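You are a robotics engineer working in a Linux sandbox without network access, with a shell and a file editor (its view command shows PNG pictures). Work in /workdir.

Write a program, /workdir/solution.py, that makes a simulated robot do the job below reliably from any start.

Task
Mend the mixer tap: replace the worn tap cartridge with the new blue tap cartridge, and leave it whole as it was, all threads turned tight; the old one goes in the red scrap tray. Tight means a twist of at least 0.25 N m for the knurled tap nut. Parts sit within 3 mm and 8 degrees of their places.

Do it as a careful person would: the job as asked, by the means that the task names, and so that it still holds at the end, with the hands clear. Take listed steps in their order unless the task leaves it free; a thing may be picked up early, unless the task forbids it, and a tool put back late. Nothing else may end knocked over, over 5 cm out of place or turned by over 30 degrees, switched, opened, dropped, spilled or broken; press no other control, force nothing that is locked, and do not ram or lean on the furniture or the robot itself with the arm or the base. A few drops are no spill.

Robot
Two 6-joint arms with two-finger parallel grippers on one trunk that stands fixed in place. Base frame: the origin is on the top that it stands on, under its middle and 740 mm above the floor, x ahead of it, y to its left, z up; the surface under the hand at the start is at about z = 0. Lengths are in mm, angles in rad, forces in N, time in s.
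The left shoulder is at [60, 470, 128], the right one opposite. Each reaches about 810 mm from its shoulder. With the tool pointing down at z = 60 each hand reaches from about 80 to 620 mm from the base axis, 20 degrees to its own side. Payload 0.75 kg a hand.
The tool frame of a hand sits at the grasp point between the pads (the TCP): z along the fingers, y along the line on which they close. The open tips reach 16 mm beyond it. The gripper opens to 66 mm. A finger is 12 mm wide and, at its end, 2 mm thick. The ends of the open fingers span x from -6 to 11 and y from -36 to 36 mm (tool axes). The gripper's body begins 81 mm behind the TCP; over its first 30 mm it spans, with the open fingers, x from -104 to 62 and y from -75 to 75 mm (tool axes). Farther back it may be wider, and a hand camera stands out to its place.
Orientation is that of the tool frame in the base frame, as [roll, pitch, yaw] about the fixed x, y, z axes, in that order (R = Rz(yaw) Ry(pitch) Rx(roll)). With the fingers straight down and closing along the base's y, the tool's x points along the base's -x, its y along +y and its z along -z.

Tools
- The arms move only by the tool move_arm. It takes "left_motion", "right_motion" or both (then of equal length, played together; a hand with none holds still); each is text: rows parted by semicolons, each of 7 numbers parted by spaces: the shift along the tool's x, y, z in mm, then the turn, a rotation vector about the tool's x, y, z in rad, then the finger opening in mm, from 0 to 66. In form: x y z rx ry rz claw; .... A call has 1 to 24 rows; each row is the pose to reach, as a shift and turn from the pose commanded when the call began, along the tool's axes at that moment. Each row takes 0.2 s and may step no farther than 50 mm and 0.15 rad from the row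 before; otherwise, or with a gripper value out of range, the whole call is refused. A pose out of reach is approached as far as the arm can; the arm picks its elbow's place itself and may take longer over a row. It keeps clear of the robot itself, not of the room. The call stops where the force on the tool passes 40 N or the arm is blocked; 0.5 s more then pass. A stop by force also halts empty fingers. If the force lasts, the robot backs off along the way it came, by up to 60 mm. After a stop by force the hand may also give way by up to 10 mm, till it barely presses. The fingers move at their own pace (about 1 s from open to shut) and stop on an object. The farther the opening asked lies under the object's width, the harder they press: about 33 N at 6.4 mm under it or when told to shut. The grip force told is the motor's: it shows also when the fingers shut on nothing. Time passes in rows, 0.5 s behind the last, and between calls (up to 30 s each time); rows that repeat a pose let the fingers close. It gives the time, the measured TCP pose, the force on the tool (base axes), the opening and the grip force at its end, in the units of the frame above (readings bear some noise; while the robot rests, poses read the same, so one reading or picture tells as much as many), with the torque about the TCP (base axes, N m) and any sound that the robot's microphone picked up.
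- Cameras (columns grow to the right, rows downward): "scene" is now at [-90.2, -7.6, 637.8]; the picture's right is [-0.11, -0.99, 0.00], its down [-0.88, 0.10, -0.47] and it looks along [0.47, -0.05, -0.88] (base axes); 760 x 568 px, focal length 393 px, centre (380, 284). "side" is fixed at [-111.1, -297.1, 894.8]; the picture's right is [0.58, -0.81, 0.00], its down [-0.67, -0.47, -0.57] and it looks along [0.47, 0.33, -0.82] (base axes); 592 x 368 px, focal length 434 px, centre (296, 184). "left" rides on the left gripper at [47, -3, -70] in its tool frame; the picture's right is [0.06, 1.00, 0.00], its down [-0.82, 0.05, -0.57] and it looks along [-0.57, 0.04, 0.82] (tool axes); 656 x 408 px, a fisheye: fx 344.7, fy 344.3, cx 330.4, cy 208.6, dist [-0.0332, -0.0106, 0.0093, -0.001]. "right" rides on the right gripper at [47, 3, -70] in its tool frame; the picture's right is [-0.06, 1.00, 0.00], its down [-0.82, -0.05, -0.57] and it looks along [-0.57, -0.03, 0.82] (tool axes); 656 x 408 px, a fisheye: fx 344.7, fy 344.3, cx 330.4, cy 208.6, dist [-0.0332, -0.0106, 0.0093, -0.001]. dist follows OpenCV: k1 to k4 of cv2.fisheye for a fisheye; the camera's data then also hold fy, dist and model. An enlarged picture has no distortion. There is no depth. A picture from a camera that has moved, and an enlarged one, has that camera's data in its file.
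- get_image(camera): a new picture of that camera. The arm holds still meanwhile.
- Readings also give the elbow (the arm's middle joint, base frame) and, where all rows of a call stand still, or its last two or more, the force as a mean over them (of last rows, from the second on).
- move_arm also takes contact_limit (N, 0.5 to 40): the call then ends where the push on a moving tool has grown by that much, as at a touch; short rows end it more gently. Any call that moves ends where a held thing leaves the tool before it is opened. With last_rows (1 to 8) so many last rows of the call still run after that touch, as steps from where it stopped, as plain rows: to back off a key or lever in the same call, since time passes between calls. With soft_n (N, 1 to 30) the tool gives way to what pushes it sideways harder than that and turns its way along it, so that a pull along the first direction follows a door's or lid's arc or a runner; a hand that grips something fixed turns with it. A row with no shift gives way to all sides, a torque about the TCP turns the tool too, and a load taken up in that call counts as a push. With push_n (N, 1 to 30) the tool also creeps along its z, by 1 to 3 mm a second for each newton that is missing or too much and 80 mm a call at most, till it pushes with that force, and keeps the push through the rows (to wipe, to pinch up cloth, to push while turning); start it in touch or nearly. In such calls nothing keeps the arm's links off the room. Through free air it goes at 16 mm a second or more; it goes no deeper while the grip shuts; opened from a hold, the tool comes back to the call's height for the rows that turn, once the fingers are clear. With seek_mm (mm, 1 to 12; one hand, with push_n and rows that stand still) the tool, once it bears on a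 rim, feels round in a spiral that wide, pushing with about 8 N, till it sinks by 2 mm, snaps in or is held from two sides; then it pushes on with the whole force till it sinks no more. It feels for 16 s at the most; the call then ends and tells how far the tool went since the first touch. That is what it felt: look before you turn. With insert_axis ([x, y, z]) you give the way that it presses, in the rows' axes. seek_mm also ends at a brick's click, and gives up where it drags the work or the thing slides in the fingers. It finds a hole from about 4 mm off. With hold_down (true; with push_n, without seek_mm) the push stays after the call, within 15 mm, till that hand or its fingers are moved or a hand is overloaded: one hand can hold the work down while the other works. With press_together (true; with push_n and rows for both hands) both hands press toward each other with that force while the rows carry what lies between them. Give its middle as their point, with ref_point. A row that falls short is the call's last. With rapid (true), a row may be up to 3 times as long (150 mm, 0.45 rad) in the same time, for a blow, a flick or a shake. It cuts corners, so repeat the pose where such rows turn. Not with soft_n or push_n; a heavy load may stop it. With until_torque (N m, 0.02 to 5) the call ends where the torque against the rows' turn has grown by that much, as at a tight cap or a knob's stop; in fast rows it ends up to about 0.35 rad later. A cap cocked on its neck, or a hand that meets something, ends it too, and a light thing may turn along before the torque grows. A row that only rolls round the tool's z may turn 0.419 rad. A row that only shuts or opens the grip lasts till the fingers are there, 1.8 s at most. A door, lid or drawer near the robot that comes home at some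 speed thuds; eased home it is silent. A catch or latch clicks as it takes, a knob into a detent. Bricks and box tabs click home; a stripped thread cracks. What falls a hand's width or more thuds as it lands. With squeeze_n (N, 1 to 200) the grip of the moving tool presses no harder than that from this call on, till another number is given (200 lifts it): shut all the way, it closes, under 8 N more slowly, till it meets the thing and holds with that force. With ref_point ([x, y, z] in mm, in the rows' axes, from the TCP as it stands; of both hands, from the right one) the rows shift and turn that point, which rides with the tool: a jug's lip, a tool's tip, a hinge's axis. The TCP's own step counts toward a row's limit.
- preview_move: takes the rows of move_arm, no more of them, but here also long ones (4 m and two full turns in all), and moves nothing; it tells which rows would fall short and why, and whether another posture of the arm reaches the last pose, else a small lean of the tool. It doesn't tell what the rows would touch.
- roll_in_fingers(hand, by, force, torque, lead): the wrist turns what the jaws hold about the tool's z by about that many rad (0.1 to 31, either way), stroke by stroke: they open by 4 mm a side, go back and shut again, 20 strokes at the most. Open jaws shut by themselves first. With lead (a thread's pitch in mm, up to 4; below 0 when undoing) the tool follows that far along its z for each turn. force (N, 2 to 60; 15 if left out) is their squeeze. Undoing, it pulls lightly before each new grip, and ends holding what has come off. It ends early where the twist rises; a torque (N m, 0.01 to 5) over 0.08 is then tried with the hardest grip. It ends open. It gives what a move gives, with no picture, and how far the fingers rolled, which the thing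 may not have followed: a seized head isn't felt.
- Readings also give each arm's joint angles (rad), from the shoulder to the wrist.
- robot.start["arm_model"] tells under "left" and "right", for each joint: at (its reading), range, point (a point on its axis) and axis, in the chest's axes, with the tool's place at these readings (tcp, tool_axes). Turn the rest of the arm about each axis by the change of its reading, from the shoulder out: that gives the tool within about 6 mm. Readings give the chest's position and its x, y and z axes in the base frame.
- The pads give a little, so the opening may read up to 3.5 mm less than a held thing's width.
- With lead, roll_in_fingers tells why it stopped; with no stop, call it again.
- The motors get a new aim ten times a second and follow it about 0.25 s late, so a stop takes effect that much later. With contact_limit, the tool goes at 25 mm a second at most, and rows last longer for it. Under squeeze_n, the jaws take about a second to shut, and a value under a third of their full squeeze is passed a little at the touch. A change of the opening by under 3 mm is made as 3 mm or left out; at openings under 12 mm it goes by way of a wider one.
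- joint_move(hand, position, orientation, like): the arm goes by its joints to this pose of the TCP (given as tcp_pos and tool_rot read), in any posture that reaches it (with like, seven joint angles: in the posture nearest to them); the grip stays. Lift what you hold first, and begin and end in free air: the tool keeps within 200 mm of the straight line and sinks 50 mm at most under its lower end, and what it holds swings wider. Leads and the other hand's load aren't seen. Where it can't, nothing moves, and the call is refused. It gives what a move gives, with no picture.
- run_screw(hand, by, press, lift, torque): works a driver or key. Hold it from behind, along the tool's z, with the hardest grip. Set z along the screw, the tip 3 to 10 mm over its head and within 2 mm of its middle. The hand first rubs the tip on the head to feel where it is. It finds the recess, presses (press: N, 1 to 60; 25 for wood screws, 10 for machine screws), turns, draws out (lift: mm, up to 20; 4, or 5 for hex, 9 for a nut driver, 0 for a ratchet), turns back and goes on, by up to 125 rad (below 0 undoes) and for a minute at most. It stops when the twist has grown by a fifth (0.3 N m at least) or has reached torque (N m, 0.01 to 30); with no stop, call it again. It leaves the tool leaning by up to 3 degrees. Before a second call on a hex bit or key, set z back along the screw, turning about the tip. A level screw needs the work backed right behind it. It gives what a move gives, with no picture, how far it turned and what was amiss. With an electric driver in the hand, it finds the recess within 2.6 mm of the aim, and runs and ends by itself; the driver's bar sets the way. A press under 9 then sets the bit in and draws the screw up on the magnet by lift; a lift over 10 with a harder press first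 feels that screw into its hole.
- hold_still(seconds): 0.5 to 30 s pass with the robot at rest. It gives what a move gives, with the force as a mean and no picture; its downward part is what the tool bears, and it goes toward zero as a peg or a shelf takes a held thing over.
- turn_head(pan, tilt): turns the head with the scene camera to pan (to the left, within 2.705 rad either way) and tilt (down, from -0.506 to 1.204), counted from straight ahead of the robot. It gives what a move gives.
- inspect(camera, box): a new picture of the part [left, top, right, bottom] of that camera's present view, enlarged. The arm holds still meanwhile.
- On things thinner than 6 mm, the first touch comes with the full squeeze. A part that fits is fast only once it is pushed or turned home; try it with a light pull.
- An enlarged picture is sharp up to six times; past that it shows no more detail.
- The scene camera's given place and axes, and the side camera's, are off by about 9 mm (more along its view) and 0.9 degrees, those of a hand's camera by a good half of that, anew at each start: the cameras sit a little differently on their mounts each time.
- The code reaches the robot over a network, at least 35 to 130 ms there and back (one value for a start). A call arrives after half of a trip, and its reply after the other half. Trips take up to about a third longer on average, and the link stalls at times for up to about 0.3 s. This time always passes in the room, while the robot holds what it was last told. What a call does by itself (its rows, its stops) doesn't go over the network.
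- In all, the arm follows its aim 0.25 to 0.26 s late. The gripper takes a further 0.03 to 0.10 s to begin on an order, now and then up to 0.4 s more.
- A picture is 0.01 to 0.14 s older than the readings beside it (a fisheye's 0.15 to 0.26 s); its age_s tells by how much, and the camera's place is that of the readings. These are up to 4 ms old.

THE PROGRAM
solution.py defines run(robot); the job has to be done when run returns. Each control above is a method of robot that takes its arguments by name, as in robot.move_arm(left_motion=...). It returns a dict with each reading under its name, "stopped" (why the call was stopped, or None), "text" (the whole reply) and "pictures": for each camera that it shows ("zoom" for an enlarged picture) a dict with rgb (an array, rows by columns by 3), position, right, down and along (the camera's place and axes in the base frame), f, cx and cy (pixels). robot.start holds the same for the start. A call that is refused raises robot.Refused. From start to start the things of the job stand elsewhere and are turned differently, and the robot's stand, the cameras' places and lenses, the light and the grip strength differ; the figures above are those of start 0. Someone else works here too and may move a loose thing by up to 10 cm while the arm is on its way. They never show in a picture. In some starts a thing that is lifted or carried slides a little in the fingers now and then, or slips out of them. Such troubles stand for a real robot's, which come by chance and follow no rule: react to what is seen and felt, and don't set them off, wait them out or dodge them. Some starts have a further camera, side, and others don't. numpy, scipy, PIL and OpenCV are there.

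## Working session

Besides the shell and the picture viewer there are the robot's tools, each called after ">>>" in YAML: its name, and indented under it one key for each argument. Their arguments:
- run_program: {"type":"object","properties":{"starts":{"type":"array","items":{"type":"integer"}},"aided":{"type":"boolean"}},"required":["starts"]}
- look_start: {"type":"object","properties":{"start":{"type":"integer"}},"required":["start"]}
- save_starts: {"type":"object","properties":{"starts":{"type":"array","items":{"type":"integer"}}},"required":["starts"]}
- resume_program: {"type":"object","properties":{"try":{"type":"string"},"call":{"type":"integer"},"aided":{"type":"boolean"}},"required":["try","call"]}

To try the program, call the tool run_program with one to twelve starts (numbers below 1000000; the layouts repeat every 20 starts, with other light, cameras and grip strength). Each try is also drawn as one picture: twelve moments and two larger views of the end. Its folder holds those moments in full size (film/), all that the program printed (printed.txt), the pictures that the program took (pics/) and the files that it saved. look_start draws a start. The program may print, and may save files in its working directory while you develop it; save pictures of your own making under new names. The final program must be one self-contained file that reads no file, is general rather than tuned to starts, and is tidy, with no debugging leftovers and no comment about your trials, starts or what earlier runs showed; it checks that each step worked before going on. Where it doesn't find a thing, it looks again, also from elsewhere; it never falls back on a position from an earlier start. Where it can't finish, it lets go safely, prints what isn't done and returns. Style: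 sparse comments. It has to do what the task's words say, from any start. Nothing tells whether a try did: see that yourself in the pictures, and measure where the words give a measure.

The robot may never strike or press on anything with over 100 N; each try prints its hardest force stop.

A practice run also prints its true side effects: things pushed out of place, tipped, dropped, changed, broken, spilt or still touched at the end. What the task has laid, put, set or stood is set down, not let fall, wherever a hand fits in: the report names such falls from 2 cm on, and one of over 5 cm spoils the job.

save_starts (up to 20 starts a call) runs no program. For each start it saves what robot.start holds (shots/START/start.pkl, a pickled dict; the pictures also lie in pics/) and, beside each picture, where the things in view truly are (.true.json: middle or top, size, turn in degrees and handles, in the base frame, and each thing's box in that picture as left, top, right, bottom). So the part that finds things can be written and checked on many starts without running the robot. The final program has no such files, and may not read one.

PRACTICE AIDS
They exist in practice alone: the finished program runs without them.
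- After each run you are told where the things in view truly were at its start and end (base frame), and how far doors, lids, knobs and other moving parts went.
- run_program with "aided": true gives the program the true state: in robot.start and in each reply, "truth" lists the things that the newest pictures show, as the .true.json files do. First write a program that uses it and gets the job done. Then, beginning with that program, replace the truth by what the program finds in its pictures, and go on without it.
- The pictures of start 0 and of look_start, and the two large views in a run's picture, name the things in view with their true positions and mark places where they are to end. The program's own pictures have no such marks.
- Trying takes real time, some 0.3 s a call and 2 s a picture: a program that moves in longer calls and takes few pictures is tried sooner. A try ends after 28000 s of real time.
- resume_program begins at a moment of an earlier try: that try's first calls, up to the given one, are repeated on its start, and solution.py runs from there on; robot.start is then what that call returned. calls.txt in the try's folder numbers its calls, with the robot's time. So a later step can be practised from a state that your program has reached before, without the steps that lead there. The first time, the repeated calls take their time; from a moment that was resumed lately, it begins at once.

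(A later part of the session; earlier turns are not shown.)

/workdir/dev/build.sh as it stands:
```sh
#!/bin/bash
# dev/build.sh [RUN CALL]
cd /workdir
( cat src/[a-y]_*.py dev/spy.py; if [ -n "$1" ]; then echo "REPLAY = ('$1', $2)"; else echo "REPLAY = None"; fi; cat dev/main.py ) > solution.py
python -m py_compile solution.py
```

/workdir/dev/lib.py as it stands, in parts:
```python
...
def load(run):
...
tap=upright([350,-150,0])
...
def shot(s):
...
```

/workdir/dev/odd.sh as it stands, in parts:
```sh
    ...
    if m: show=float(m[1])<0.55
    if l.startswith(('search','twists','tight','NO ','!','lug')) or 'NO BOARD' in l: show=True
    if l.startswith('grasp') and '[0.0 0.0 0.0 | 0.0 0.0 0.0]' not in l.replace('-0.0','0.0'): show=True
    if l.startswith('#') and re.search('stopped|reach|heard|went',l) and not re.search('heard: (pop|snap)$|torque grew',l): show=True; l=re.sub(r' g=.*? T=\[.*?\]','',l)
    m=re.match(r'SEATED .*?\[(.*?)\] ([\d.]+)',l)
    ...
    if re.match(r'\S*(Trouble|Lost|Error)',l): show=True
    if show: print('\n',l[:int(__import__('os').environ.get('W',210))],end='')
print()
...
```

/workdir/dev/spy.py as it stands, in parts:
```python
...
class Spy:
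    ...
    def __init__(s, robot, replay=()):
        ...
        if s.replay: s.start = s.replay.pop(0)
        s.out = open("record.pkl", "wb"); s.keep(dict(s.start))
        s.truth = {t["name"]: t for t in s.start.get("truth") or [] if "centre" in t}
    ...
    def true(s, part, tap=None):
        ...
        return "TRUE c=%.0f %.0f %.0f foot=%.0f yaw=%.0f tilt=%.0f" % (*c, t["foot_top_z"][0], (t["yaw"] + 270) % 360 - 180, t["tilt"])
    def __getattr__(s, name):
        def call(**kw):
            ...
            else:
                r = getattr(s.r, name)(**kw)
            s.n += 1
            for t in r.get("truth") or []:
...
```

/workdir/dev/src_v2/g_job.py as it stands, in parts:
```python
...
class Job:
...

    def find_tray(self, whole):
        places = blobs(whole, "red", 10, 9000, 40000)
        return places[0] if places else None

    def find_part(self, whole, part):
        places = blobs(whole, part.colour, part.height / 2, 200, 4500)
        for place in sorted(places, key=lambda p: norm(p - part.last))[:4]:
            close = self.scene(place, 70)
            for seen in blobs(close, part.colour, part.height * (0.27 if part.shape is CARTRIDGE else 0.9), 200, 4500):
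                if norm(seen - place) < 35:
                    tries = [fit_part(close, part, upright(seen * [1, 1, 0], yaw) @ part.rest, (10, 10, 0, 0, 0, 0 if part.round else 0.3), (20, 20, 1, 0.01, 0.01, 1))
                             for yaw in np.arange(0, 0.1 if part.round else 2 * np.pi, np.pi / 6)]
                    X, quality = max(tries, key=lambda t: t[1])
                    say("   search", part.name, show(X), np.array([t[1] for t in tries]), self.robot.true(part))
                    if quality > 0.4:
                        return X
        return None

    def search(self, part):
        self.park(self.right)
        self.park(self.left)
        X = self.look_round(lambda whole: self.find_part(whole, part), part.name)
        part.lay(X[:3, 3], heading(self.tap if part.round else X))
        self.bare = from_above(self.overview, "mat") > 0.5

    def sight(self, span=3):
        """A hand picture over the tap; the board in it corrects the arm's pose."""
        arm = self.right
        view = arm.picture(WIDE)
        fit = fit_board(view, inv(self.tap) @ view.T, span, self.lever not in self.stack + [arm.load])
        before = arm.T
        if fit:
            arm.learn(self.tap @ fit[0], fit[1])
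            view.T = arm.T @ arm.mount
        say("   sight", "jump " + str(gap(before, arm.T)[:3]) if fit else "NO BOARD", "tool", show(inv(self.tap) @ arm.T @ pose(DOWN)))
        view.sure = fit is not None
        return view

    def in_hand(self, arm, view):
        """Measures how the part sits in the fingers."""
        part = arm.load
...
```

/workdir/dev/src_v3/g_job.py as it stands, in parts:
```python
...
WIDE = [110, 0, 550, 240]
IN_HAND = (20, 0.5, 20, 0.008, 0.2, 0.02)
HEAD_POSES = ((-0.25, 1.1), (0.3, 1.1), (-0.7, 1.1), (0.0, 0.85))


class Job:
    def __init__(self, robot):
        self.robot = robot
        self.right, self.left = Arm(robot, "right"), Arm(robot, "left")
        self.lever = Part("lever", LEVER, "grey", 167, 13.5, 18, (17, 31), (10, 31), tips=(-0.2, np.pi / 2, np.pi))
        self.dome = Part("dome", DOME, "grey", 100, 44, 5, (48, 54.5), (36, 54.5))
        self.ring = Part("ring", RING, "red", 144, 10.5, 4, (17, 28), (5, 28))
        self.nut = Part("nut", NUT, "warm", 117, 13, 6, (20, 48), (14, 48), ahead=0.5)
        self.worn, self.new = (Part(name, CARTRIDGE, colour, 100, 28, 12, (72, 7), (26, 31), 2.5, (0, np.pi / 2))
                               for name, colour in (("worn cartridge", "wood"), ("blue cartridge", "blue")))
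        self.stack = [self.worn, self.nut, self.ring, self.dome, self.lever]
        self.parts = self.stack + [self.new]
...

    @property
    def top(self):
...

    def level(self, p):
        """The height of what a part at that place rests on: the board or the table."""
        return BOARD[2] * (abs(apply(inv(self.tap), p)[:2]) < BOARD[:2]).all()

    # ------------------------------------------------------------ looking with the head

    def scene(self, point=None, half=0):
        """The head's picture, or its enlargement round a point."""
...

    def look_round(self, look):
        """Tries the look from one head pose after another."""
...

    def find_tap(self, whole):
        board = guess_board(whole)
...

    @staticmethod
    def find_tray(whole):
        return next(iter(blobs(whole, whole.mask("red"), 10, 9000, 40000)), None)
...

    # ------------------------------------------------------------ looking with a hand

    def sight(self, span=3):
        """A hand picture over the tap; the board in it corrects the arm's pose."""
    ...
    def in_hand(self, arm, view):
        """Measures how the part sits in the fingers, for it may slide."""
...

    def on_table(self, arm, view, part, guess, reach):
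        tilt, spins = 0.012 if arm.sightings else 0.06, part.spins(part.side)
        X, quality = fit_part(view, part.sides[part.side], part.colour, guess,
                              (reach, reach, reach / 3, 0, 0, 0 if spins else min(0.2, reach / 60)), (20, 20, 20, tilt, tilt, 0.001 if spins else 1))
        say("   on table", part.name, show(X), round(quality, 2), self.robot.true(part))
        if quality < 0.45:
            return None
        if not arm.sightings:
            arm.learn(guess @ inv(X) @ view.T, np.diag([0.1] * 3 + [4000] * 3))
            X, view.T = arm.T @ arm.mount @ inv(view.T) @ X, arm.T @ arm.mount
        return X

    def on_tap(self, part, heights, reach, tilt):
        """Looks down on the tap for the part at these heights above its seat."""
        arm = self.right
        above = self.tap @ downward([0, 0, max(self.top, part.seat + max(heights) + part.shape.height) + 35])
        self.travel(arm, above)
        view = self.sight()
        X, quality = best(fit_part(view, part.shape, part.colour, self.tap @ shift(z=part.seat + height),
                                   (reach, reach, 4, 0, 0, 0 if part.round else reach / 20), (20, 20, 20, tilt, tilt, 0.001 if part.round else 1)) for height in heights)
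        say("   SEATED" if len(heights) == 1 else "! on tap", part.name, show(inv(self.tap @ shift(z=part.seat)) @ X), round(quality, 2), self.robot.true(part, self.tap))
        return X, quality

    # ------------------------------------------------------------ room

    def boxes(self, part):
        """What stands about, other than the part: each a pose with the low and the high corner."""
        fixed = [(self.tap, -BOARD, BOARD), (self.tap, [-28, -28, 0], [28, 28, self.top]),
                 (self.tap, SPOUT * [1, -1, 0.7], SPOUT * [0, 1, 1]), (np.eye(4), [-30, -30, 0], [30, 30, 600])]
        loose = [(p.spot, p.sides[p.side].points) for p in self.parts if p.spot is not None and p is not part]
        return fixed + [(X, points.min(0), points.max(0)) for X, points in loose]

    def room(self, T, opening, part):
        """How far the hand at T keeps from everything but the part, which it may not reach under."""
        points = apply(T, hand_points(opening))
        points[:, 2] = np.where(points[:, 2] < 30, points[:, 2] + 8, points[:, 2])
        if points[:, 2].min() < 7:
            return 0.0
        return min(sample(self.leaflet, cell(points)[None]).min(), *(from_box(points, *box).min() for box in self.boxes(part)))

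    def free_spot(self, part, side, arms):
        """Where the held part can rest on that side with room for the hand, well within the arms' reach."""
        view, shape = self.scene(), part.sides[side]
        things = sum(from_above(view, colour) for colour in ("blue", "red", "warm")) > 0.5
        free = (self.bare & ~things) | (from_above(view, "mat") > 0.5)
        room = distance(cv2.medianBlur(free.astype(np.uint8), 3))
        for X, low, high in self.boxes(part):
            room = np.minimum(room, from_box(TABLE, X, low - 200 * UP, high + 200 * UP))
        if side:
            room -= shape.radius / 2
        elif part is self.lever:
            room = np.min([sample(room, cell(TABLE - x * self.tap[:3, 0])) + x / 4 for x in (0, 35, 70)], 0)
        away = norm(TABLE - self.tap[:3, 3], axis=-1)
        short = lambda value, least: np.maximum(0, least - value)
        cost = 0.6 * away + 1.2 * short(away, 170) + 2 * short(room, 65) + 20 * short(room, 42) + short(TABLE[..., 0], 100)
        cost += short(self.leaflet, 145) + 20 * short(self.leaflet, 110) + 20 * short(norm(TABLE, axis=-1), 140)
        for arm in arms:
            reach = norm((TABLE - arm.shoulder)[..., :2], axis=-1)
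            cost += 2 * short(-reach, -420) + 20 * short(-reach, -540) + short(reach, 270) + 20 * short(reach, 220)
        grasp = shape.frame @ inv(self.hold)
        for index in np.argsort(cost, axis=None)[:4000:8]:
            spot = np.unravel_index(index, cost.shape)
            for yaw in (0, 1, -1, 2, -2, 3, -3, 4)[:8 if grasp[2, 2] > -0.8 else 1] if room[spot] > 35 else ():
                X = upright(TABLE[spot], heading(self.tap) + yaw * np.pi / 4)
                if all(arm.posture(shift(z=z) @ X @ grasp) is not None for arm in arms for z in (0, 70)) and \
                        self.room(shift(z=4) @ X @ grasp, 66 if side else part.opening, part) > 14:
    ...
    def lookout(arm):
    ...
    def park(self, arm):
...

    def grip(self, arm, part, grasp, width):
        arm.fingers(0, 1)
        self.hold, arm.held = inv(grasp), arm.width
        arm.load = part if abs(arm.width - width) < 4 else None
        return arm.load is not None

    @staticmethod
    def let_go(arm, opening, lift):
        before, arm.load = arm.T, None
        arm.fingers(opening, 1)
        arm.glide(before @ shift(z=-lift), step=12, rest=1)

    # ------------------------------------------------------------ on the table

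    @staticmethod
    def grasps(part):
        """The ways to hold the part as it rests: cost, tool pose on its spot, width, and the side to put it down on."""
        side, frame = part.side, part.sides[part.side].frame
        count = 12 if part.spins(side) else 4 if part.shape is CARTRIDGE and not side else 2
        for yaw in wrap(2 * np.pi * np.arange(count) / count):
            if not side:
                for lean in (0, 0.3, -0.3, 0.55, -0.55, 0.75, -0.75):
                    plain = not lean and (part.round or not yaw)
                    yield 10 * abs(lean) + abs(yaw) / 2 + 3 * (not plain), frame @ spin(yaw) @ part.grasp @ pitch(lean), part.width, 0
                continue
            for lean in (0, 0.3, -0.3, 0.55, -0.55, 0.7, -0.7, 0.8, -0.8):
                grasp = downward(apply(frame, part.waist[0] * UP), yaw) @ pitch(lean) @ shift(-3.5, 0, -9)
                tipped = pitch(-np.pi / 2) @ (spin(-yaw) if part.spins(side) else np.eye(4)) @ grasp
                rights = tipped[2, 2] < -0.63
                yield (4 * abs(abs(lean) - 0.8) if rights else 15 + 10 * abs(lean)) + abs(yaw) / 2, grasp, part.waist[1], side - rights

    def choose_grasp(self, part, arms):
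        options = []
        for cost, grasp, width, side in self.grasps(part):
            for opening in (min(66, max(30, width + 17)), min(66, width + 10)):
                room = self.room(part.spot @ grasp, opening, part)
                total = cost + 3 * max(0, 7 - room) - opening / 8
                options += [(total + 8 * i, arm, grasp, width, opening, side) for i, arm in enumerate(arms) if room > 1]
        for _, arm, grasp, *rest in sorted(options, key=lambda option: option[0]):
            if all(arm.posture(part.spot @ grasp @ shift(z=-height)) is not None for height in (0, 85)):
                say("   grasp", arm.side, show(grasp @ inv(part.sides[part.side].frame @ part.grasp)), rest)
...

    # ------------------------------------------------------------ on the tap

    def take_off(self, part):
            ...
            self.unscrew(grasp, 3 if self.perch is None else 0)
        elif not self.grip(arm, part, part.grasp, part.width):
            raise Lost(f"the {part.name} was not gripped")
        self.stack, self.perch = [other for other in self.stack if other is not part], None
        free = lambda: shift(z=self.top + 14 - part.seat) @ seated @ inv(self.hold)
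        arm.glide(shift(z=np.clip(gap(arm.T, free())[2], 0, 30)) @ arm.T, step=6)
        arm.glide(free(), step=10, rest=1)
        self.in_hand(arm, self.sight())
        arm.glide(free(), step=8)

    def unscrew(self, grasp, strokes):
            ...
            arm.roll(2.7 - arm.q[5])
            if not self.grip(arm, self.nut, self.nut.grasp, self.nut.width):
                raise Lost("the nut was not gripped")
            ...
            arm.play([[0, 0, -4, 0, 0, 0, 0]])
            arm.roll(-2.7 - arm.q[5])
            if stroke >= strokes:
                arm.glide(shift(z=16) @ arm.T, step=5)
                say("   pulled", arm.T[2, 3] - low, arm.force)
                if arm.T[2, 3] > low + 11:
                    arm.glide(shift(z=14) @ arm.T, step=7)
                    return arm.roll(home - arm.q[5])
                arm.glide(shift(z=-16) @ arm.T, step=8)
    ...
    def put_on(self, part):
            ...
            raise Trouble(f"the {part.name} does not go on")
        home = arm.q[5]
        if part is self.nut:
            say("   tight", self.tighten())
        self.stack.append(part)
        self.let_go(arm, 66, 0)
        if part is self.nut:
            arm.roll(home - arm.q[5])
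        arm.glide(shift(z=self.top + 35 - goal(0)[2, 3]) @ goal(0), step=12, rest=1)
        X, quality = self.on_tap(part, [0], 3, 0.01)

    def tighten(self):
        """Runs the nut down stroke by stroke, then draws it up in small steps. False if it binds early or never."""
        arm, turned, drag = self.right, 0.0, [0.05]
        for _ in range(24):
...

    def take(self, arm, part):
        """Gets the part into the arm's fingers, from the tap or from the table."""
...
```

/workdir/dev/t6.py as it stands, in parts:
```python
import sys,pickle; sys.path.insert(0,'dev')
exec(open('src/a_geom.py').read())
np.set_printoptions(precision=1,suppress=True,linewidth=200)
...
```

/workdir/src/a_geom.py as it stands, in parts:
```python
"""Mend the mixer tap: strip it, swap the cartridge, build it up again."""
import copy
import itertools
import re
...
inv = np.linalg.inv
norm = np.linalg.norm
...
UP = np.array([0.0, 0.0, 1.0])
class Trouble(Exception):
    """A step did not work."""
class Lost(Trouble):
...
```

```bash
cd /workdir && python - <<'E'
s = open("src/g_job.py").read()
def between(a, b, new):
    global s
    i = s.index(a); j = s.index(b, i) if b else len(s)
    s = s[:i] + new + s[j:]

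between("class Job:", "    @property", '''class Job:
    def __init__(self, robot):
        self.robot = robot
        self.right, self.left = Arm(robot, "right"), Arm(robot, "left")
        self.parts = self.worn, self.nut, self.ring, self.dome, self.lever, self.new = parts()
        self.stack = list(self.parts[:-1])
        self.tap = self.tray = self.hold = self.perch = self.first = None
        self.head = np.eye(4)
        self.misses = []

''')
between("    def level(self, p)", "    # ------------------------------------------------------------ looking with the head", '''    def level(self, p):
        """The height of what a part at that place rests on: the board, the tray or the table."""
        within = lambda X, size: (abs(apply(inv(X), p)[:2]) < size[:2]).all()
        return BOARD[2] * within(self.tap, BOARD) + TRAY_FLOOR * within(self.tray, TRAY)

''')
between("    def look_round(self, look)", "    def find_tap", '''    def head_views(self):
        for pan, tilt in HEAD_POSES:
            self.robot.turn_head(pan=pan, tilt=tilt)
            self.robot.hold_still(seconds=0.5)
            yield self.scene()

    def look_round(self, look, name):
        for view in self.head_views():
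            if (found := look(view)) is not None:
                return found
        raise Trouble(f"the {name} was not found")

''')
between("    @staticmethod\n    def find_tray", "    # ------------------------------------------------------------ looking with a hand", '''    def find_tray(self, whole):
        for place in blobs(whole, whole.mask("red"), 10, 9000, 40000):
            return upright(place * [1, 1, 0], heading(self.tap))
        return None

    # ------------------------------------------------------------ finding a loose part

    def suspects(self, view, part, from_head):
        """Where something shows that is not accounted for, nearest first to where the part last was."""
        board, tray, *others = (view.covered(apply(X, block(*zip(low - 2, high + 2, (2, 2, 2))))) for X, low, high in self.boxes(part))
        own = view.mask("brass" if part.colour in ("warm", "wood") else part.colour) > 0
        plain = view.mask("mat") + board * view.mask("wood") + tray * view.mask("red") > 0
        places = []
        for mask in [changes(view, self.first)] * from_head + [own & ~plain, ~plain]:
            mask = cv2.morphologyEx((mask & ~np.any(others, 0)).astype(np.uint8), cv2.MORPH_OPEN, np.ones((3, 3)))
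            for place in blobs(view, mask, 20, 120, 7500):
                if norm(place - self.tap[:3, 3]) < 600 and all(norm(place - p) > 20 for p in places):
                    places.append(place)
        return sorted(places, key=lambda p: norm(p - part.last))[:5]

    def examine(self, view, part, place, tilt):
        """For each side of the part, how it fits best near that place: quality, spot and side."""
        found = []
        for side, shape in enumerate(part.sides):
            centre, guesses = (shape.points.min(0) + shape.points.max(0)) / 2, []
            for level in {self.level(place + d) for d in block((-15, 15, 2), (-15, 15, 2), (0, 0, 1))}:
                seen = view.on_plane(view.project(place), level + centre[2])
                for yaw in [heading(self.tap)] if part.spins(side) else np.arange(0, 2 * np.pi, np.pi / 12):
                    guess = upright([*seen[:2], level], yaw) @ shift(-centre[0], -centre[1])
                    guesses.append(scan(view, shape, guess, (21, 21, 0, 0, 0, 0), 3.5))
            for guess, _ in sorted(guesses, key=lambda g: -g[1])[:3]:
                span = (4, 4, 0, 0, 0, 0 if part.spins(side) else 0.15)
                X, quality = fit_part(view, shape, part.colour, guess, span, (20, 20, 1, tilt, tilt, 1 if span[5] else 0.001))
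                level = self.level(apply(X, centre))
                doubt = 0.1 * sum(norm(apply(X, centre) - T[:3, 3]) < 30 for T in self.misses) + 0.2 * (abs(level - guess[2, 3]) > 5)
                found.append((quality - min(doubt, 0.2), upright([*X[:2, 3], level], heading(X)), side))
        say("search", part.name, place, " ".join(f"{f[2]}:{f[0]:.2f}" for f in found), show(max(found, key=lambda f: f[0])[1]), self.robot.true(part))
        return found

    def sightings(self, part):
        """Fits of the part at all that may be it, as seen by the head and then by the hands."""
        for view in self.head_views():
            self.first = self.first or view
            self.bare, self.leaflet = from_above(view, "mat") > 0.5, from_leaflet(view)
            for place in self.suspects(view, part, True):
                yield self.examine(self.scene(place, 80), part, place, 0.02)
        for arm, x, y in ((self.right, -60, -110), (self.right, -60, 90), (self.right, -190, -130), (self.left, -90, 200)):
            above = self.tap @ downward([x, y, 260])
            if arm.posture(above) is not None:
                self.travel(arm, above)
                view = arm.picture(WIDE)
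                self.park(arm)
                for place in self.suspects(view, part, False):
                    yield self.examine(view, part, place, 0.04)

    def search(self, part):
        self.park(self.right)
        self.park(self.left)
        found = [(0.3, None, 0)]
        for count, fits in enumerate(self.sightings(part)):
            found = sorted(found + fits, key=lambda fit: -fit[0])
            if found[0][0] > max(0.45, 0.62 - 0.03 * count):
                break
        self.robot.turn_head(pan=HEAD_POSES[0][0], tilt=HEAD_POSES[0][1])
        if found[0][1] is None:
            raise Trouble(f"the {part.name} was not found")
        part.lay(*found[0][1:])

''')
between("    def on_table(self", "    # ------------------------------------------------------------ room", '''    def on_table(self, arm, view, part, guess, reach):
        tilt, spins = 0.012 if arm.sightings and arm.T[2, 2] < -0.93 else 0.05, part.spins(part.side)
        X, quality = fit_part(view, part.sides[part.side], part.colour, guess,
                              (reach, reach, reach / 3, 0, 0, 0 if spins else min(0.2, reach / 60)), (20, 20, 20, tilt, tilt, 0.001 if spins else 1))
        say("   on table", part.name, show(X), round(quality, 2), self.robot.true(part))
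        if quality < (0.38 if part.side else 0.45):
            return None
        if not arm.sightings:
            arm.learn(guess @ inv(X) @ view.T, np.diag([0.1] * 3 + [4000] * 3))
            X, view.T = arm.T @ arm.mount @ inv(view.T) @ X, arm.T @ arm.mount
        return X

    def on_tap(self, part):
        """Looks down on the tap for the part: its pose on or above its seat, or None."""
        self.travel(self.right, self.tap @ downward([0, 0, max(self.top + 35, self.right.T[2, 3] - 30)]))
        view, yaw = self.sight(), 0.0 if part.round else 1.0
        fit = lambda height, reach, tilt: fit_part(view, part.shape, part.colour, self.tap @ shift(z=part.seat + height),
                                                   (reach, reach, 4, 0, 0, yaw * reach / 20), (20, 20, 20, tilt, tilt, yaw + 0.001))
        X, quality = fit(0, 3, 0.01)
        if quality < 0.6:
            X, quality = best([(X, quality + 0.1)] + [fit(height, 7, 0.1) for height in np.arange(4, part.entry + 24, 8)])
        say("   SEATED", part.name, show(inv(self.tap @ shift(z=part.seat)) @ X), round(quality, 2), self.robot.true(part, self.tap))
        return X if quality > 0.53 else None

''')
between("    def boxes(self, part)", "    @staticmethod\n    def lookout", '''    def boxes(self, part):
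        """What stands about, other than the part: each a pose with the low and the high corner."""
        column = np.array([28, 28, self.top])
        fixed = [(self.tap, BOARD * [-1, -1, 0], BOARD), (self.tray, TRAY * [-1, -1, 0], TRAY),
                 (self.tap, column * [-1, -1, 0], column), (self.tap, SPOUT * [1, -1, 0.7], SPOUT * [0, 1, 1])]
        loose = [(p.spot, p.sides[p.side].points) for p in self.parts if p.spot is not None and p is not part]
        loose += [(self.tap @ shift(z=self.lever.seat), LEVER.points)] * (self.lever in self.stack)
        return fixed + [(X, points.min(0), points.max(0)) for X, points in loose]

    def obstacles(self, part):
        """The same with the robot's own post and its arms' feet."""
        feet = [(pose(p=arm.shoulder * [1, 1, 0]), *box) for arm in (self.right, self.left) for box in FOOT]
        return self.boxes(part) + feet + [(np.eye(4), *POST)]

    def room(self, T, opening, part):
        """How far the hand at T keeps from everything but the part; the fingers may come close to what is under them."""
        points = apply(T, hand_points(opening))
        points[:, 2] += 8 * (points[:, 2] < 30)
        if points[:, 2].min() < 7:
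            return 0.0
        return min(sample(self.leaflet, cell(points)[None]).min(), *(from_box(points, *box).min() for box in self.obstacles(part)))

    def stance(self, part, side):
        """The held part's pose on a spot from which it comes to rest on that side, without the hand leaning too far."""
        frame = part.sides[side].frame
        fingers = (frame @ inv(self.hold))[:3, 2]
        excess = max(0, np.arccos(-fingers[2].clip(-1, 1)) - 0.78)
        return part.shape.resting(pose(turn(excess * unit(np.cross(UP, fingers) + 1e-9))) @ frame).frame

    def spot_costs(self, part, arms):
        """For each cell of the table: the room round it, and what speaks against putting the part there."""
        view = self.scene()
        things = sum(from_above(view, colour) for colour in ("blue", "red", "warm")) > 0.5
        free = (self.bare & ~things) | (from_above(view, "mat") > 0.5)
        room = distance(cv2.medianBlur(free.astype(np.uint8), 3))
        for X, low, high in self.obstacles(part):
            room = np.minimum(room, from_box(TABLE, X, low - 200 * UP, high + 200 * UP))
        away = norm(TABLE - self.tap[:3, 3], axis=-1)
        tail = np.min([sample(room, cell(TABLE - x * self.tap[:3, 0])) + x / 4 for x in (0, 35, 70)], 0) if part is self.lever else room
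        short = lambda value, least: np.maximum(0, least - value)
        cost = 0.6 * away + 1.2 * short(away, 170) + 2 * short(tail, 65) + 20 * short(tail, 42) + short(TABLE[..., 0], 100)
        cost += short(self.leaflet, 145) + 20 * short(self.leaflet, 110) + 20 * short(norm(TABLE, axis=-1), 140)
        for arm in arms:
            reach = norm((TABLE - arm.shoulder)[..., :2], axis=-1)
            cost += 2 * short(-reach, -420) + 20 * short(-reach, -540) + short(reach, 270) + 20 * short(reach, 220)
        return room, cost

    def free_spot(self, part, side, arms):
        """Where the held part can rest on that side with room for the hand, now and when it is taken up again."""
        room, cost = self.spot_costs(part, arms)
        grasp = self.stance(part, side) @ inv(self.hold)
        for index in np.argsort(cost, axis=None)[:4000:8]:
            for yaw in (0, 1, -1, 2, -2, 3, -3, 4)[:8 if side or grasp[2, 2] > -0.8 else 1]:
                X = upright(TABLE.reshape(-1, 3)[index], heading(self.tap) + yaw * np.pi / 4)
                if sample(room, cell(apply(X, part.sides[side].points))[None]).min() > 12 \\
                        and self.room(shift(z=4) @ X @ grasp, 66 if side else part.opening, part) > 14 \\
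                        and all(arms[0].posture(shift(z=z) @ X @ grasp) is not None for z in (0, 70)) \\
                        and any(way.side == part.after[side] for way in self.ways(part, X, side, arms[-1:])):
                    say("   spot", show(X), cost.flat[index])
                    return X
        raise Trouble(f"there is no room for the {part.name}")

    # ------------------------------------------------------------ moving

    def travel(self, arm, goal):
        """To the goal, over whatever stands in between."""
        points = np.vstack([hand_points(arm.claw)] + ([apply(self.hold, arm.load.shape.points)] if arm.load else []))
        for margin in (0, 40):
            path = arm.line(goal)
            for T in path:
                P = apply(T, points)
                floor = np.full(len(P), 46.0 if arm.load else 105.0)
                for X, low, high in self.boxes(arm.load):
                    aside = from_box(P, X, low - 999 * UP, high + 999 * UP)
                    floor = np.maximum(floor, X[2, 3] + high[2] + 24 - 2 * np.maximum(0, aside - 30))
                wrist = apply(T, [0, 0, -200]) - arm.shoulder
                highest = np.sqrt(max(0, 585 ** 2 - wrist[:2] @ wrist[:2])) - wrist[2]
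                T[2, 3] += min(max(0, (floor + margin - P[:, 2]).max()), highest)
            if arm.glide(*(path if len(path) > 2 else []), goal, rest=1) or norm(gap(arm.T, goal)[:3]) < 12:
                return
            say("! travel", arm.reply["text"][-200:])
        raise Trouble(f"the {arm.side} arm was stopped on its way")

''')
between("    def grip(self", "    # ------------------------------------------------------------ on the tap", '''    def grip(self, arm, part, grasp, width):
        arm.fingers(0, 1)
        self.hold, arm.held = inv(grasp), arm.width
        arm.load = part if abs(arm.width - width) < 4.5 else None
        return arm.load is not None

    @staticmethod
    def let_go(arm, opening, lift):
        before, arm.load = arm.T, None
        arm.fingers(opening, 1)
        arm.glide(before @ shift(z=-lift), step=12, rest=1)

    # ------------------------------------------------------------ on the table

    def ways(self, part, spot, side, arms):
        """The ways to pick the part up that leave room for the hand and suit the joints, the best first."""
        options = []
        for cost, X, grasp, after in part.grasps(spot, side):
            T = X @ grasp
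            cost += abs(wrap(heading(X) - heading(spot))) / 2
            cost += 6 * sum(norm(gap(T, other) * [1, 1, 1, 60, 60, 60]) < 25 for other in self.misses)
            for opening in {gape(part.widths[side]), min(66, part.widths[side] + 10)}:
                room = self.room(T, opening, part)
                total = cost + 3 * max(0, 7 - room) - opening / 8
                options += [(total + 8 * i, Way(arm, X, grasp, opening, after)) for i, arm in enumerate(arms) if room > 1]
        for _, way in sorted(options, key=lambda option: option[0]):
            if all(way.arm.posture(way.spot @ way.grasp @ shift(z=-height)) is not None for height in (0, 85)):
                yield way

    def line_up(self, part, way):
        """Brings the fingers round the part, looking three times on the way. False if it is not as expected."""
        arm, X, grasp = way.arm, way.spot, way.grasp
        clear = np.clip(apply(inv(grasp), part.sides[part.side].points)[:, 2].min(), -45, 0) - 16
        for height, reach in ((clear - 40, 24), (clear - 6, 7), (0, 3)):
            goal = X @ grasp @ shift(z=height)
            keyed = reach > 10 and part is self.new and not part.side and grasp[2, 2] < -0.99
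            if keyed:
                goal = goal @ shift(x=24) @ pitch(0.35)
            if reach > 10:
                self.travel(arm, goal)
                arm.settle(goal, 4, 2)
            elif not arm.descend(goal, 2 if height else 1):
                return False
            view = arm.picture(WIDE)
            seen = self.on_table(arm, view, part, X, reach)
            if seen is None and (reach > 10 or not part.side):
                return False
            X = X if seen is None else seen
            if keyed and (angle := lug_angle(view, X)):
                part.lay(upright([*X[:2, 3], way.spot[2, 3]], heading(X) + angle), 0)
                return False
        return arm.descend(X @ grasp, 1)

    def pick_up(self, part, way):
        arm, shape = way.arm, part.sides[part.side]
        part.spot, arm.claw = None, way.opening
        self.misses.append(way.spot @ way.grasp)
        if not (self.line_up(part, way) and self.grip(arm, part, inv(shape.frame) @ way.grasp, part.widths[part.side])):
            self.let_go(arm, way.opening, 40)
            return False
        self.misses = []
        p = apply(inv(self.tap), way.spot[:3, 3]) * [1, 1, 0]
        away = self.tap[:3, :3] @ (p - np.clip(p, SPOUT * [1, -1, 0], SPOUT * [0, 1, 0]))
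        aside = away * max(0, 45 / (norm(away) + 1) - 1)
        arm.glide(*(pose(p=lift) @ arm.T for lift in (12 * UP, aside + 14 * UP, aside + 30 * UP)), step=10, rest=1)
        self.in_hand(arm, arm.picture(WIDE))
        return True

    def set_down(self, arm, spot, side=0):
        part = arm.load
        goal = lambda height: shift(z=height) @ spot @ self.stance(part, side) @ inv(self.hold)
        self.travel(arm, goal(22))
        self.in_hand(arm, arm.picture(WIDE))
        arm.descend(goal(6), 4)
        for _ in range(5):
            before = arm.T
            arm.press(4, 5)
            X = arm.T @ self.hold @ inv(self.stance(part, side))
            if gap(arm.T, before)[2] < 1.5 and X[2, 3] < spot[2, 3] + 6:
                break
        say("   down", show(X), self.robot.true(part))
        part.lay(upright([*X[:2, 3], spot[2, 3]], heading(X)), side)
        self.let_go(arm, gape(arm.held), 38 - np.clip(apply(self.hold, part.shape.points)[:, 2].min(), -45, 0))

    def fetch(self, arm, part):
        """Ends with the part in this arm's fingers, held the way it goes on the tap."""
        other = self.left if arm is self.right else self.right
        for _ in range(10):
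            if part.spot is None:
                self.search(part)
            ways = self.ways(part, part.spot, part.side, (arm, other))
            way = next((way for way in ways if way.arm.reaches(way.spot @ way.grasp)), None)
            if way is None:
                self.misses.append(part.spot)
                part.spot = None
                raise Trouble(f"the {part.name} is out of reach")
            say("   grasp", way.arm.side, show(way.grasp @ inv(part.sides[part.side].frame @ part.grasp)), part.side, way.side, way.opening)
            self.park(other if way.arm is arm else arm)
            if self.pick_up(part, way):
                tipped = part.side
                if way.arm is arm and not tipped and norm(rotvec((part.grasp @ self.hold)[:3, :3])) < 0.2:
                    return
                self.set_down(way.arm, self.free_spot(part, way.side, (way.arm, way.arm if way.side else arm)), way.side)
                if tipped and part.shape is CARTRIDGE:
                    part.spot = None
        raise Trouble(f"the {part.name} could not be picked up")

''')
s = s.replace('''        elif not self.grip(arm, part, part.grasp, part.width):
            raise Lost(f"the {part.name} was not gripped")
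        self.stack, self.perch = [other for other in self.stack if other is not part], None
''', '''        elif not self.grip(arm, part, part.grasp, part.widths[0]):
            raise Lost(f"the {part.name} was not gripped")
        self.forget(part)
''').replace("self.nut.width)", "self.nut.widths[0])")
s = s.replace('''        arm.glide(shift(z=np.clip(gap(arm.T, free())[2], 0, 30)) @ arm.T, step=6)
        arm.glide(free(), step=10, rest=1)
''', '''        arm.glide(shift(z=np.clip(gap(arm.T, free())[2], 0, 30)) @ arm.T, step=6)
        if not arm.glide(free(), step=10, rest=1):
            raise Lost(f"the {part.name} does not come off")
''')
between('''        home = arm.q[5]
        if part is self.nut:
            say("   tight"''', "    def tighten", '''        home = arm.q[5]
        fast = part is not self.nut or self.tighten()
        say("   tight", fast) if part is self.nut else 0
        self.stack.append(part)
        self.let_go(arm, 66, 0)
        if part is self.nut:
            arm.roll(home - arm.q[5])
        arm.glide(shift(z=self.top + 35 - goal(0)[2, 3]) @ goal(0), step=12, rest=1)
        X = self.on_tap(part)
        if not fast or X is not None and (X[2, 3] > part.seat + 3.5 or X[2, 2] < 0.992):
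            raise Lost(f"the {part.name} is not home")

''')
s = s.replace('''                arm.roll(-2.7 - arm.q[5])
                self.grip(arm, self.nut, inv(self.hold), self.nut.widths[0])
''', '''                arm.roll(-2.7 - arm.q[5])
                slid = (self.nut.grasp @ self.hold)[2, 3]
                if slid < -4:
                    arm.glide(shift(z=slid) @ arm.T, step=6)
                if not self.grip(arm, self.nut, shift(z=slid * (slid < -4)) @ inv(self.hold), self.nut.widths[0]):
                    raise Lost("the nut was not gripped")
''')
between("    def take(self", None, '''    def forget(self, part):
        self.stack = [other for other in self.stack if other is not part]
        part.spot = self.perch = None

    def take(self, arm, part):
        """Gets the part into the arm's fingers, from the tap or from the table."""
        if part in self.stack or self.perch is not None:
            self.park(self.left)
            self.take_off(part)
            if arm is self.right:
                return
            self.set_down(self.right, self.free_spot(part, 0, (self.right, self.left)))
        self.fetch(arm, part)

    def strip(self, part):
        self.take(self.right, part)
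        self.set_down(self.right, self.free_spot(part, 0, (self.right,)))

    def scrap(self, part):
        arm = self.left
        if part.spot is None and part not in self.stack and self.perch is None:
            self.search(part)
            if self.level(apply(part.spot @ part.sides[part.side].frame, part.waist * UP)) == TRAY_FLOOR:
                return
        self.take(arm, part)
        for _ in range(4):
            self.travel(arm, self.tray @ shift(z=45) @ inv(self.hold))
            view = arm.picture([0, 0, 656, 300])
            depth = distance(from_above(view, "mat", 20) < 0.5) * (from_above(view, "red", 20) > 0.5)
            away = norm(TABLE - self.tray[:3, 3], axis=-1)
            spot = np.unravel_index((np.minimum(depth, 55) - 0.2 * away).argmax(), away.shape)
            say("   tray", self.tray[:3, 3], TABLE[spot], depth[spot])
            if depth[spot] > 45 and away[spot] < 35:
                self.set_down(arm, upright(TABLE[spot] + TRAY_FLOOR * UP, heading(self.tap)))
                return self.park(arm)
            self.park(arm)
            self.tray = self.look_round(self.find_tray, "scrap tray")
        raise Trouble("the scrap tray was not found")

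    def mount(self, part):
        self.take(self.right, part)
        self.put_on(part)

    def recover(self, part, trouble):
        """Frees the hands after a step went wrong, and sees whether the part is on the tap."""
        arm, lost = self.left if self.left.load else self.right, isinstance(trouble, Lost)
        say("! RECOVER", part.name, trouble, show(inv(self.tap) @ arm.T))
        if arm.load and not lost:
            side = np.argmin([(shape.frame @ inv(self.hold))[2, 2] for shape in part.sides])
            self.set_down(arm, self.free_spot(part, side, (arm,)), side)
            return self.forget(part)
        near = norm(gap(arm.T, self.tap)[:2]) < 70 and arm.T[2, 3] > 120
        if lost:
            part.last = arm.T[:3, 3] * [1, 1, 0]
            self.forget(part)
        self.let_go(arm, 66 if near else gape(arm.held or 66), 0)
        arm.glide(shift(z=max(10, (self.top + 70 if near else 120) - arm.T[2, 3])) @ arm.T, step=12)
        if part.spot is None and part not in self.stack and (near or not lost):
            self.park(self.left)
            self.perch = self.on_tap(part)

    def persist(self, step, part):
        say({"strip": "TAKE OFF", "scrap": "SCRAP", "mount": "PUT ON"}[step.__name__], part.name)
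        trouble = None
        for _ in range(7):
            try:
                if trouble:
                    self.recover(part, trouble)
                return step(part)
            except Trouble as error:
                trouble = error
        raise trouble

    def prepare(self):
        for arm in (self.left, self.right):
            arm.claw = 66
            for yaw in (0, 0.6, -0.6, 1.2):
                arm.glide(*arm.line(self.lookout(arm) @ spin(yaw)), rest=1)
                if arm.calibrate():
                    break
            else:
                raise Trouble(f"the {arm.side} camera does not show the fingers")
        self.tap = self.look_round(self.find_tap, "tap")
        self.tray = self.look_round(self.find_tray, "scrap tray")
        for part in self.parts:
            part.last = self.tap[:3, 3]
        self.search(self.new)
        self.travel(self.right, self.tap @ downward([-15, 0, 285]))
        self.sight(10)

    def mend(self):
        self.prepare()
        for part in (self.lever, self.dome, self.ring, self.nut):
            self.persist(self.strip, part)
        self.persist(self.scrap, self.worn)
        for part in (self.new, self.nut, self.ring, self.dome, self.lever):
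            self.persist(self.mount, part)
        self.park(self.right)


''')
s = s.replace('''HEAD_POSES = ((-0.25, 1.1), (0.3, 1.1), (-0.7, 1.1), (0.0, 0.85))
''', '''HEAD_POSES = ((-0.25, 1.1), (0.35, 1.1), (-0.8, 1.1))
TRAY, TRAY_FLOOR = np.array([65.0, 75.0, 25.0]), 4.0
POST = np.array([[-60, -35, 0], [30, 35, 600]])
FOOT = np.array([[[-150, -100, 0], [100, 100, 18]], [[-65, -65, 0], [65, 65, 170]]])
Way = collections.namedtuple("Way", "arm spot grasp opening side")
''')
open("src/g_job.py", "w").write(s)
s = open("src/a_geom.py").read().replace("import copy\n", "import collections\nimport copy\n"); open("src/a_geom.py", "w").write(s)

s = open("dev/spy.py").read()
s = s.replace('''                r = getattr(s.r, name)(**kw)
''', '''                if name == "move_arm": kw = s.meddle(kw)
                r = getattr(s.r, name)(**kw)
''').replace('''    def __getattr__(s, name):''', '''    def meddle(s, kw):
        """Deliberate drops, to practise on."""
        side = "left" if "left_motion" in kw else "right"
        a = getattr(s.job, side)
        if not DROPS or not a.load or len(kw) > 1: return kw
        rows = np.array([r.split() for r in kw[side + "_motion"].split(";")], float)
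        if len(rows) < 4 or norm(rows[-1, :3]) < 25 or abs(rows[:, 6]).max() > 0: return kw
        if not hasattr(s, "_rng_"): pass
        rng = np.random.default_rng(int(abs(sum(s.start["right_tcp_pos"])) * 10) + 1000 * s.n + DROPS.get("seed", 0))
        name = a.load.name
        if s.dropped.count(name) >= 1 or rng.random() > DROPS.get(name.split()[-1], DROPS["all"]): return kw
        s.dropped.append(name)
        k = rng.integers(1, min(len(rows), 14))
        at = a.T @ nudge(rows[k])
        clear = at[2, 3] > 70 and (norm(gap(at, s.job.tap)[:2]) > 30 or at[2, 3] > s.job.top + 60)
        tip = rng.uniform(-0.35, 0.35) * (rng.random() < 0.6) * clear
        out = rows[:k + 1].copy()
        out[:, 4] += np.clip(tip, -0.02 * (1 + np.arange(k + 1)), 0.02 * (1 + np.arange(k + 1)))
        extra = [out[-1] + [0, 0, 0, 0, (tip - (out[-1, 4] - rows[k, 4])) * t, 0, 0] for t in (0.34, 0.67, 1)] if tip else []
        out = np.vstack([out] + extra)
        if not tip: out[-1:, 6] = min(66, a.held + 7)
        hold = np.tile(out[-1], (6, 1)); hold[:3, 6] = min(66, a.held + 7); hold[3:, 6] = 0
        say("! DROP", name, show(inv(s.job.tap) @ at), round(tip, 2))
        return a.motion(np.vstack([out, hold]))
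    def __getattr__(s, name):''').replace("        s.out = open(", "        s.dropped = []\n        s.out = open(").replace('        if not hasattr(s, "_rng_"): pass\n', '')
open("dev/spy.py", "w").write(s)
s = open("dev/build.sh").read().replace('cat dev/main.py', 'echo "DROPS = ${DROPS:-None}"; cat dev/main.py')
open("dev/build.sh", "w").write(s)
E
cat > dev/u8.py <<'E'
exec(open('/workdir/dev/lib.py').read())
def show(T): return "[%.1f %.1f %.1f | %.1f %.1f %.1f]" % (*T[:3, 3], *np.degrees([T[0, 2], T[1, 2], np.arctan2(T[1, 0], T[0, 0])]))
say=print
for s in (0,5):
    st,T=shot(s)
    class Rb:
        start=st
        def get_image(s,**k): return st
    J=Job(Rb()); J.tap=upright(np.array(T['chrome dome']['centre'])*[1,1,0]); J.tray=J.tap@shift(-30,330); v=J.scene(); J.leaflet=from_leaflet(v); J.bare=from_above(v,'mat')>.5
    t=T['blue tap cartridge']; J.new.lay(upright(np.array(t['centre'],float)*[1,1,0],np.radians(t['yaw']+90)),0)
    t=time.time()
    for p in J.stack[::-1]:
        J.hold=inv(p.grasp); J.stack.remove(p)
        X=J.free_spot(p,0,(J.right,J.left) if p is J.worn else (J.right,)); p.lay(X,0)
    print(time.time()-t)
    J.worn.spot=None
    for p in J.parts[1:]:
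        for side in range(1,len(p.sides)):
          keep=p.spot; p.lay(J.tap@upright([-60,150,0],1.),side); print('==',p.name,side); t=time.time()
          for _ in range(5):
            w=next(J.ways(p,p.spot,p.side,(J.right,J.left)),None)
            if w is None: print('none'); break
            print('  ',w.arm.side,p.side,'->',w.side,show(w.spot@w.grasp))
            if not p.side: break
            J.hold=inv(inv(p.sides[p.side].frame)@w.grasp)
            try: X=J.free_spot(p,w.side,(w.arm,w.arm if w.side else J.right))
            except Trouble as e: print(e); break
            p.lay(X,w.side)
          p.lay(keep,0); print('  t',round(time.time()-t,1))
E
python dev/u8.py 2>&1 | tail -150 | cut -c1-100
```

```text
   spot [288.0 -308.0 0.0 | 0.0 0.0 0.0] 102.16248235546979
   spot [196.0 -76.0 0.0 | 0.0 0.0 0.0] 102.513999044033
   spot [368.0 -344.0 0.0 | 0.0 0.0 0.0] 117.93718867370501
   spot [132.0 -176.0 0.0 | 0.0 0.0 0.0] 131.7269904006009
   spot [140.0 12.0 0.0 | 0.0 0.0 0.0] 386.12386805378605
0.8989427089691162
== nut 1
   left 1 -> 0 [299.7 15.2 33.7 | -22.2 -34.6 57.3]
   spot [176.0 24.0 0.0 | 0.0 0.0 -45.0] 404.0968563155725
   right 0 -> 0 [176.4 23.6 20.0 | 0.0 0.0 135.0]
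  t 0.6
== nut 2
   right 2 -> 1 [286.6 2.2 22.1 | 34.6 -22.2 147.3]
   spot [136.0 -208.0 0.0 | 0.0 0.0 -45.0] 133.0323268983896
   right 1 -> 0 [148.7 -220.7 33.7 | -29.1 29.1 -45.0]
   spot [132.0 -176.0 0.0 | 0.0 0.0 0.0] 131.7269904006009
   right 0 -> 0 [132.5 -176.0 20.0 | 0.0 0.0 180.0]
  t 1.0
== ring 1
   left 1 -> 0 [294.9 7.6 23.7 | -22.2 -34.6 57.3]
there is no room for the ring
  t 1.6
== dome 1
   left 1 -> 0 [310.0 31.1 36.8 | -22.2 -34.6 57.3]
   spot [132.0 -56.0 0.0 | 0.0 0.0 -135.0] 364.6195627554739
   right 0 -> 0 [130.6 -57.4 48.0 | 0.0 0.0 45.0]
  t 0.5
== dome 2
   right 2 -> 1 [282.5 4.8 32.0 | 34.6 -22.2 -32.7]
   spot [196.0 -76.0 0.0 | 0.0 0.0 -135.0] 102.513999044033
   right 1 -> 0 [169.8 -102.2 36.8 | 29.1 29.1 -135.0]
   spot [184.0 -84.0 0.0 | 0.0 0.0 -135.0] 107.1835808321405
   right 0 -> 0 [182.6 -85.4 48.0 | 0.0 0.0 45.0]
  t 1.1
== lever 1
   left 1 -> 0 [297.2 11.2 24.6 | -20.4 -31.8 57.3]
   spot [188.0 20.0 0.0 | 0.0 0.0 -45.0] 409.3759914159459
   right 0 -> 0 [187.0 21.0 20.1 | 8.0 -8.0 135.0]
  t 0.2
== lever 2
   left 2 -> 1 [292.2 3.4 20.0 | -22.2 -34.6 57.3]
   spot [180.0 112.0 0.0 | 0.0 0.0 -45.0] 187.3922090162769
   right 1 -> 0 [193.4 98.6 19.3 | -29.1 29.1 135.0]
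   spot [288.0 -308.0 0.0 | 0.0 0.0 0.0] 102.16248235546979
   right 0 -> 0 [286.6 -308.0 20.1 | 11.4 0.0 180.0]
  t 1.8
== lever 3
   right 3 -> 3 [283.5 8.3 24.9 | 0.0 0.0 -122.7]
   spot [288.0 -308.0 0.0 | 0.0 0.0 0.0] 102.16248235546979
   right 3 -> 1 [284.0 -298.0 24.7 | 41.1 -0.0 -180.0]
   spot [288.0 -308.0 0.0 | 0.0 0.0 0.0] 102.16248235546979
   right 1 -> 0 [302.0 -308.0 24.3 | -41.1 0.0 0.0]
   spot [288.0 -308.0 0.0 | 0.0 0.0 90.0] 102.16248235546979
   right 0 -> 0 [288.0 -309.4 20.1 | 0.0 11.4 -90.0]
  t 0.4
== lever 4
   right 4 -> 4 [300.3 -2.5 24.9 | 0.0 0.0 -122.7]
   spot [288.0 -308.0 0.0 | 0.0 0.0 0.0] 102.16248235546979
   right 4 -> 1 [284.0 -318.0 24.7 | 41.1 0.0 -180.0]
   spot [288.0 -308.0 0.0 | 0.0 0.0 180.0] 102.16248235546979
   right 1 -> 0 [274.0 -308.0 24.3 | 41.1 -0.0 -180.0]
   spot [288.0 -308.0 0.0 | 0.0 0.0 90.0] 102.16248235546979
   right 0 -> 0 [288.0 -309.4 20.1 | 0.0 11.4 -90.0]
  t 0.5
== blue cartridge 1
   left 1 -> 0 [305.8 24.7 24.6 | -20.4 -31.8 57.3]
   spot [152.0 16.0 0.0 | 0.0 0.0 180.0] 390.66833027909865
   right 0 -> 0 [149.5 16.0 72.0 | 0.0 0.0 -0.0]
  t 0.3
   spot [100.0 -228.0 0.0 | 0.0 0.0 0.0] 127.19328976409977
   spot [220.0 -296.0 0.0 | 0.0 0.0 0.0] 148.18279057768535
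   spot [68.0 -156.0 0.0 | 0.0 0.0 0.0] 161.81251452471759
   spot [144.0 -12.0 0.0 | 0.0 0.0 0.0] 195.84625559539484
   spot [132.0 56.0 0.0 | 0.0 0.0 0.0] 408.38633860431185
0.8832979202270508
== nut 1
   left 1 -> 0 [199.7 15.2 33.7 | -22.2 -34.6 57.3]
   spot [172.0 16.0 0.0 | 0.0 0.0 180.0] 362.65391525115933
   right 0 -> 0 [171.5 16.0 20.0 | 0.0 0.0 -0.0]
  t 0.6
== nut 2
   right 2 -> 1 [194.0 -0.2 22.1 | -41.1 1.9 -2.7]
   spot [300.0 -596.0 0.0 | 0.0 0.0 135.0] 269.2763636118105
   right 1 -> 0 [287.8 -583.8 34.0 | 26.7 -26.7 135.0]
   spot [300.0 -596.0 0.0 | 0.0 0.0 45.0] 269.2763636118105
   right 0 -> 0 [300.4 -595.6 20.0 | 0.0 0.0 -135.0]
  t 1.0
== ring 1
   left 1 -> 0 [194.9 7.6 23.7 | -22.2 -34.6 57.3]
there is no room for the ring
  t 1.2
== dome 1
   left 1 -> 0 [210.0 31.1 36.8 | -22.2 -34.6 57.3]
   spot [228.0 20.0 0.0 | 0.0 0.0 0.0] 430.338504620618
   right 0 -> 0 [230.0 20.0 48.0 | 0.0 0.0 180.0]
  t 0.5
== dome 2
   right 2 -> 1 [194.0 -0.2 37.0 | -41.1 1.9 -2.7]
   spot [304.0 -584.0 0.0 | 0.0 0.0 0.0] 273.2244823912093
   right 1 -> 0 [340.3 -584.0 37.1 | -37.8 0.0 0.0]
   spot [256.0 -300.0 0.0 | 0.0 0.0 90.0] 167.3778697272307
   right 0 -> 0 [254.3 -299.0 48.0 | 0.0 0.0 -30.0]
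  t 1.5
== lever 1
   left 1 -> 0 [197.6 11.8 24.3 | -22.2 -34.6 57.3]
   spot [204.0 48.0 0.0 | 0.0 0.0 180.0] 451.11844841341815
   right 0 -> 0 [205.4 48.0 20.1 | -11.4 0.0 -0.0]
  t 0.2
== lever 2
none
  t 0.0
== lever 3
none
  t 0.0
== lever 4
   right 4 -> 4 [196.5 -8.3 24.9 | 0.0 0.0 57.3]
   spot [112.0 -228.0 0.0 | 0.0 0.0 0.0] 156.5660786056873
   right 4 -> 1 [103.1 -238.0 19.7 | 41.1 0.0 0.0]
   spot [108.0 -216.0 0.0 | 0.0 0.0 135.0] 159.66779709611387
   right 1 -> 0 [98.6 -206.6 24.6 | 26.7 -26.7 135.0]
   spot [112.0 -228.0 0.0 | 0.0 0.0 0.0] 156.5660786056873
   right 0 -> 0 [110.6 -228.0 20.1 | 11.4 0.0 180.0]
  t 0.6
== blue cartridge 1
   left 1 -> 0 [205.8 24.7 24.6 | -20.4 -31.8 57.3]
   spot [228.0 20.0 0.0 | 0.0 0.0 0.0] 430.338504620618
   right 0 -> 0 [230.5 20.0 72.0 | 0.0 0.0 180.0]
  t 0.3
```

```bash
cd /workdir && python - <<'E'
s = open("src/g_job.py").read()
i = s.index("        frame = part.sides[side].frame\n        fingers"); j = s.index("    def spot_costs")
s = s[:i] + '''        rest = part.sides[side].frame
        fingers = (rest @ inv(self.hold))[:3, 2]
        for lean in (0.78, 0.65, 0.5, 0.35):
            excess = max(0, np.arccos(-fingers[2].clip(-1, 1)) - lean)
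            frame = part.shape.resting(pose(turn(excess * unit(np.cross(UP, fingers) + 1e-9))) @ rest).frame
            if apply(frame @ inv(self.hold), hand_points(66))[:, 2].min() > -2:
                break
        return frame

''' + s[j:]
open("src/g_job.py", "w").write(s)
s = open("dev/odd.sh").read()
s = s.replace("if l.startswith('grasp') and '[0.0 0.0 0.0 | 0.0 0.0 0.0]' not in l.replace('-0.0','0.0'): show=True", "if l.startswith('grasp') and '[0.0 0.0 0.0 | 0.0 0.0 0.0]' not in l.replace('-0.0','0.0'): show=True\n    if l.startswith('preview'): show=True")
s = s.replace("('search','twists','tight','NO ','!','lug')", "('search','twists','tight F','NO ','!')")
s = s.replace("if show: print", "if 'since the first touch' in l: show=False\n    if l.startswith('search blue') and 'head' not in dir(): show=False\n    if show: print")
open("dev/odd.sh", "w").write(s)
E
python dev/u8.py 2>&1 | grep -A4 "ring 1"; DROPS='{"all":0.15}' dev/build.sh
```

```text
== ring 1
   left 1 -> 0 [294.9 7.6 23.7 | -22.2 -34.6 57.3]
   spot [164.0 36.0 0.0 | 0.0 0.0 -45.0] 403.4661944256345
   right 0 -> 0 [165.4 34.6 17.0 | 0.0 0.0 135.0]
  t 0.5
--
== ring 1
   left 1 -> 0 [194.9 7.6 23.7 | -22.2 -34.6 57.3]
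   spot [228.0 20.0 0.0 | 0.0 0.0 0.0] 430.338504620618
   right 0 -> 0 [230.0 20.0 17.0 | 0.0 0.0 180.0]
  t 0.4
```

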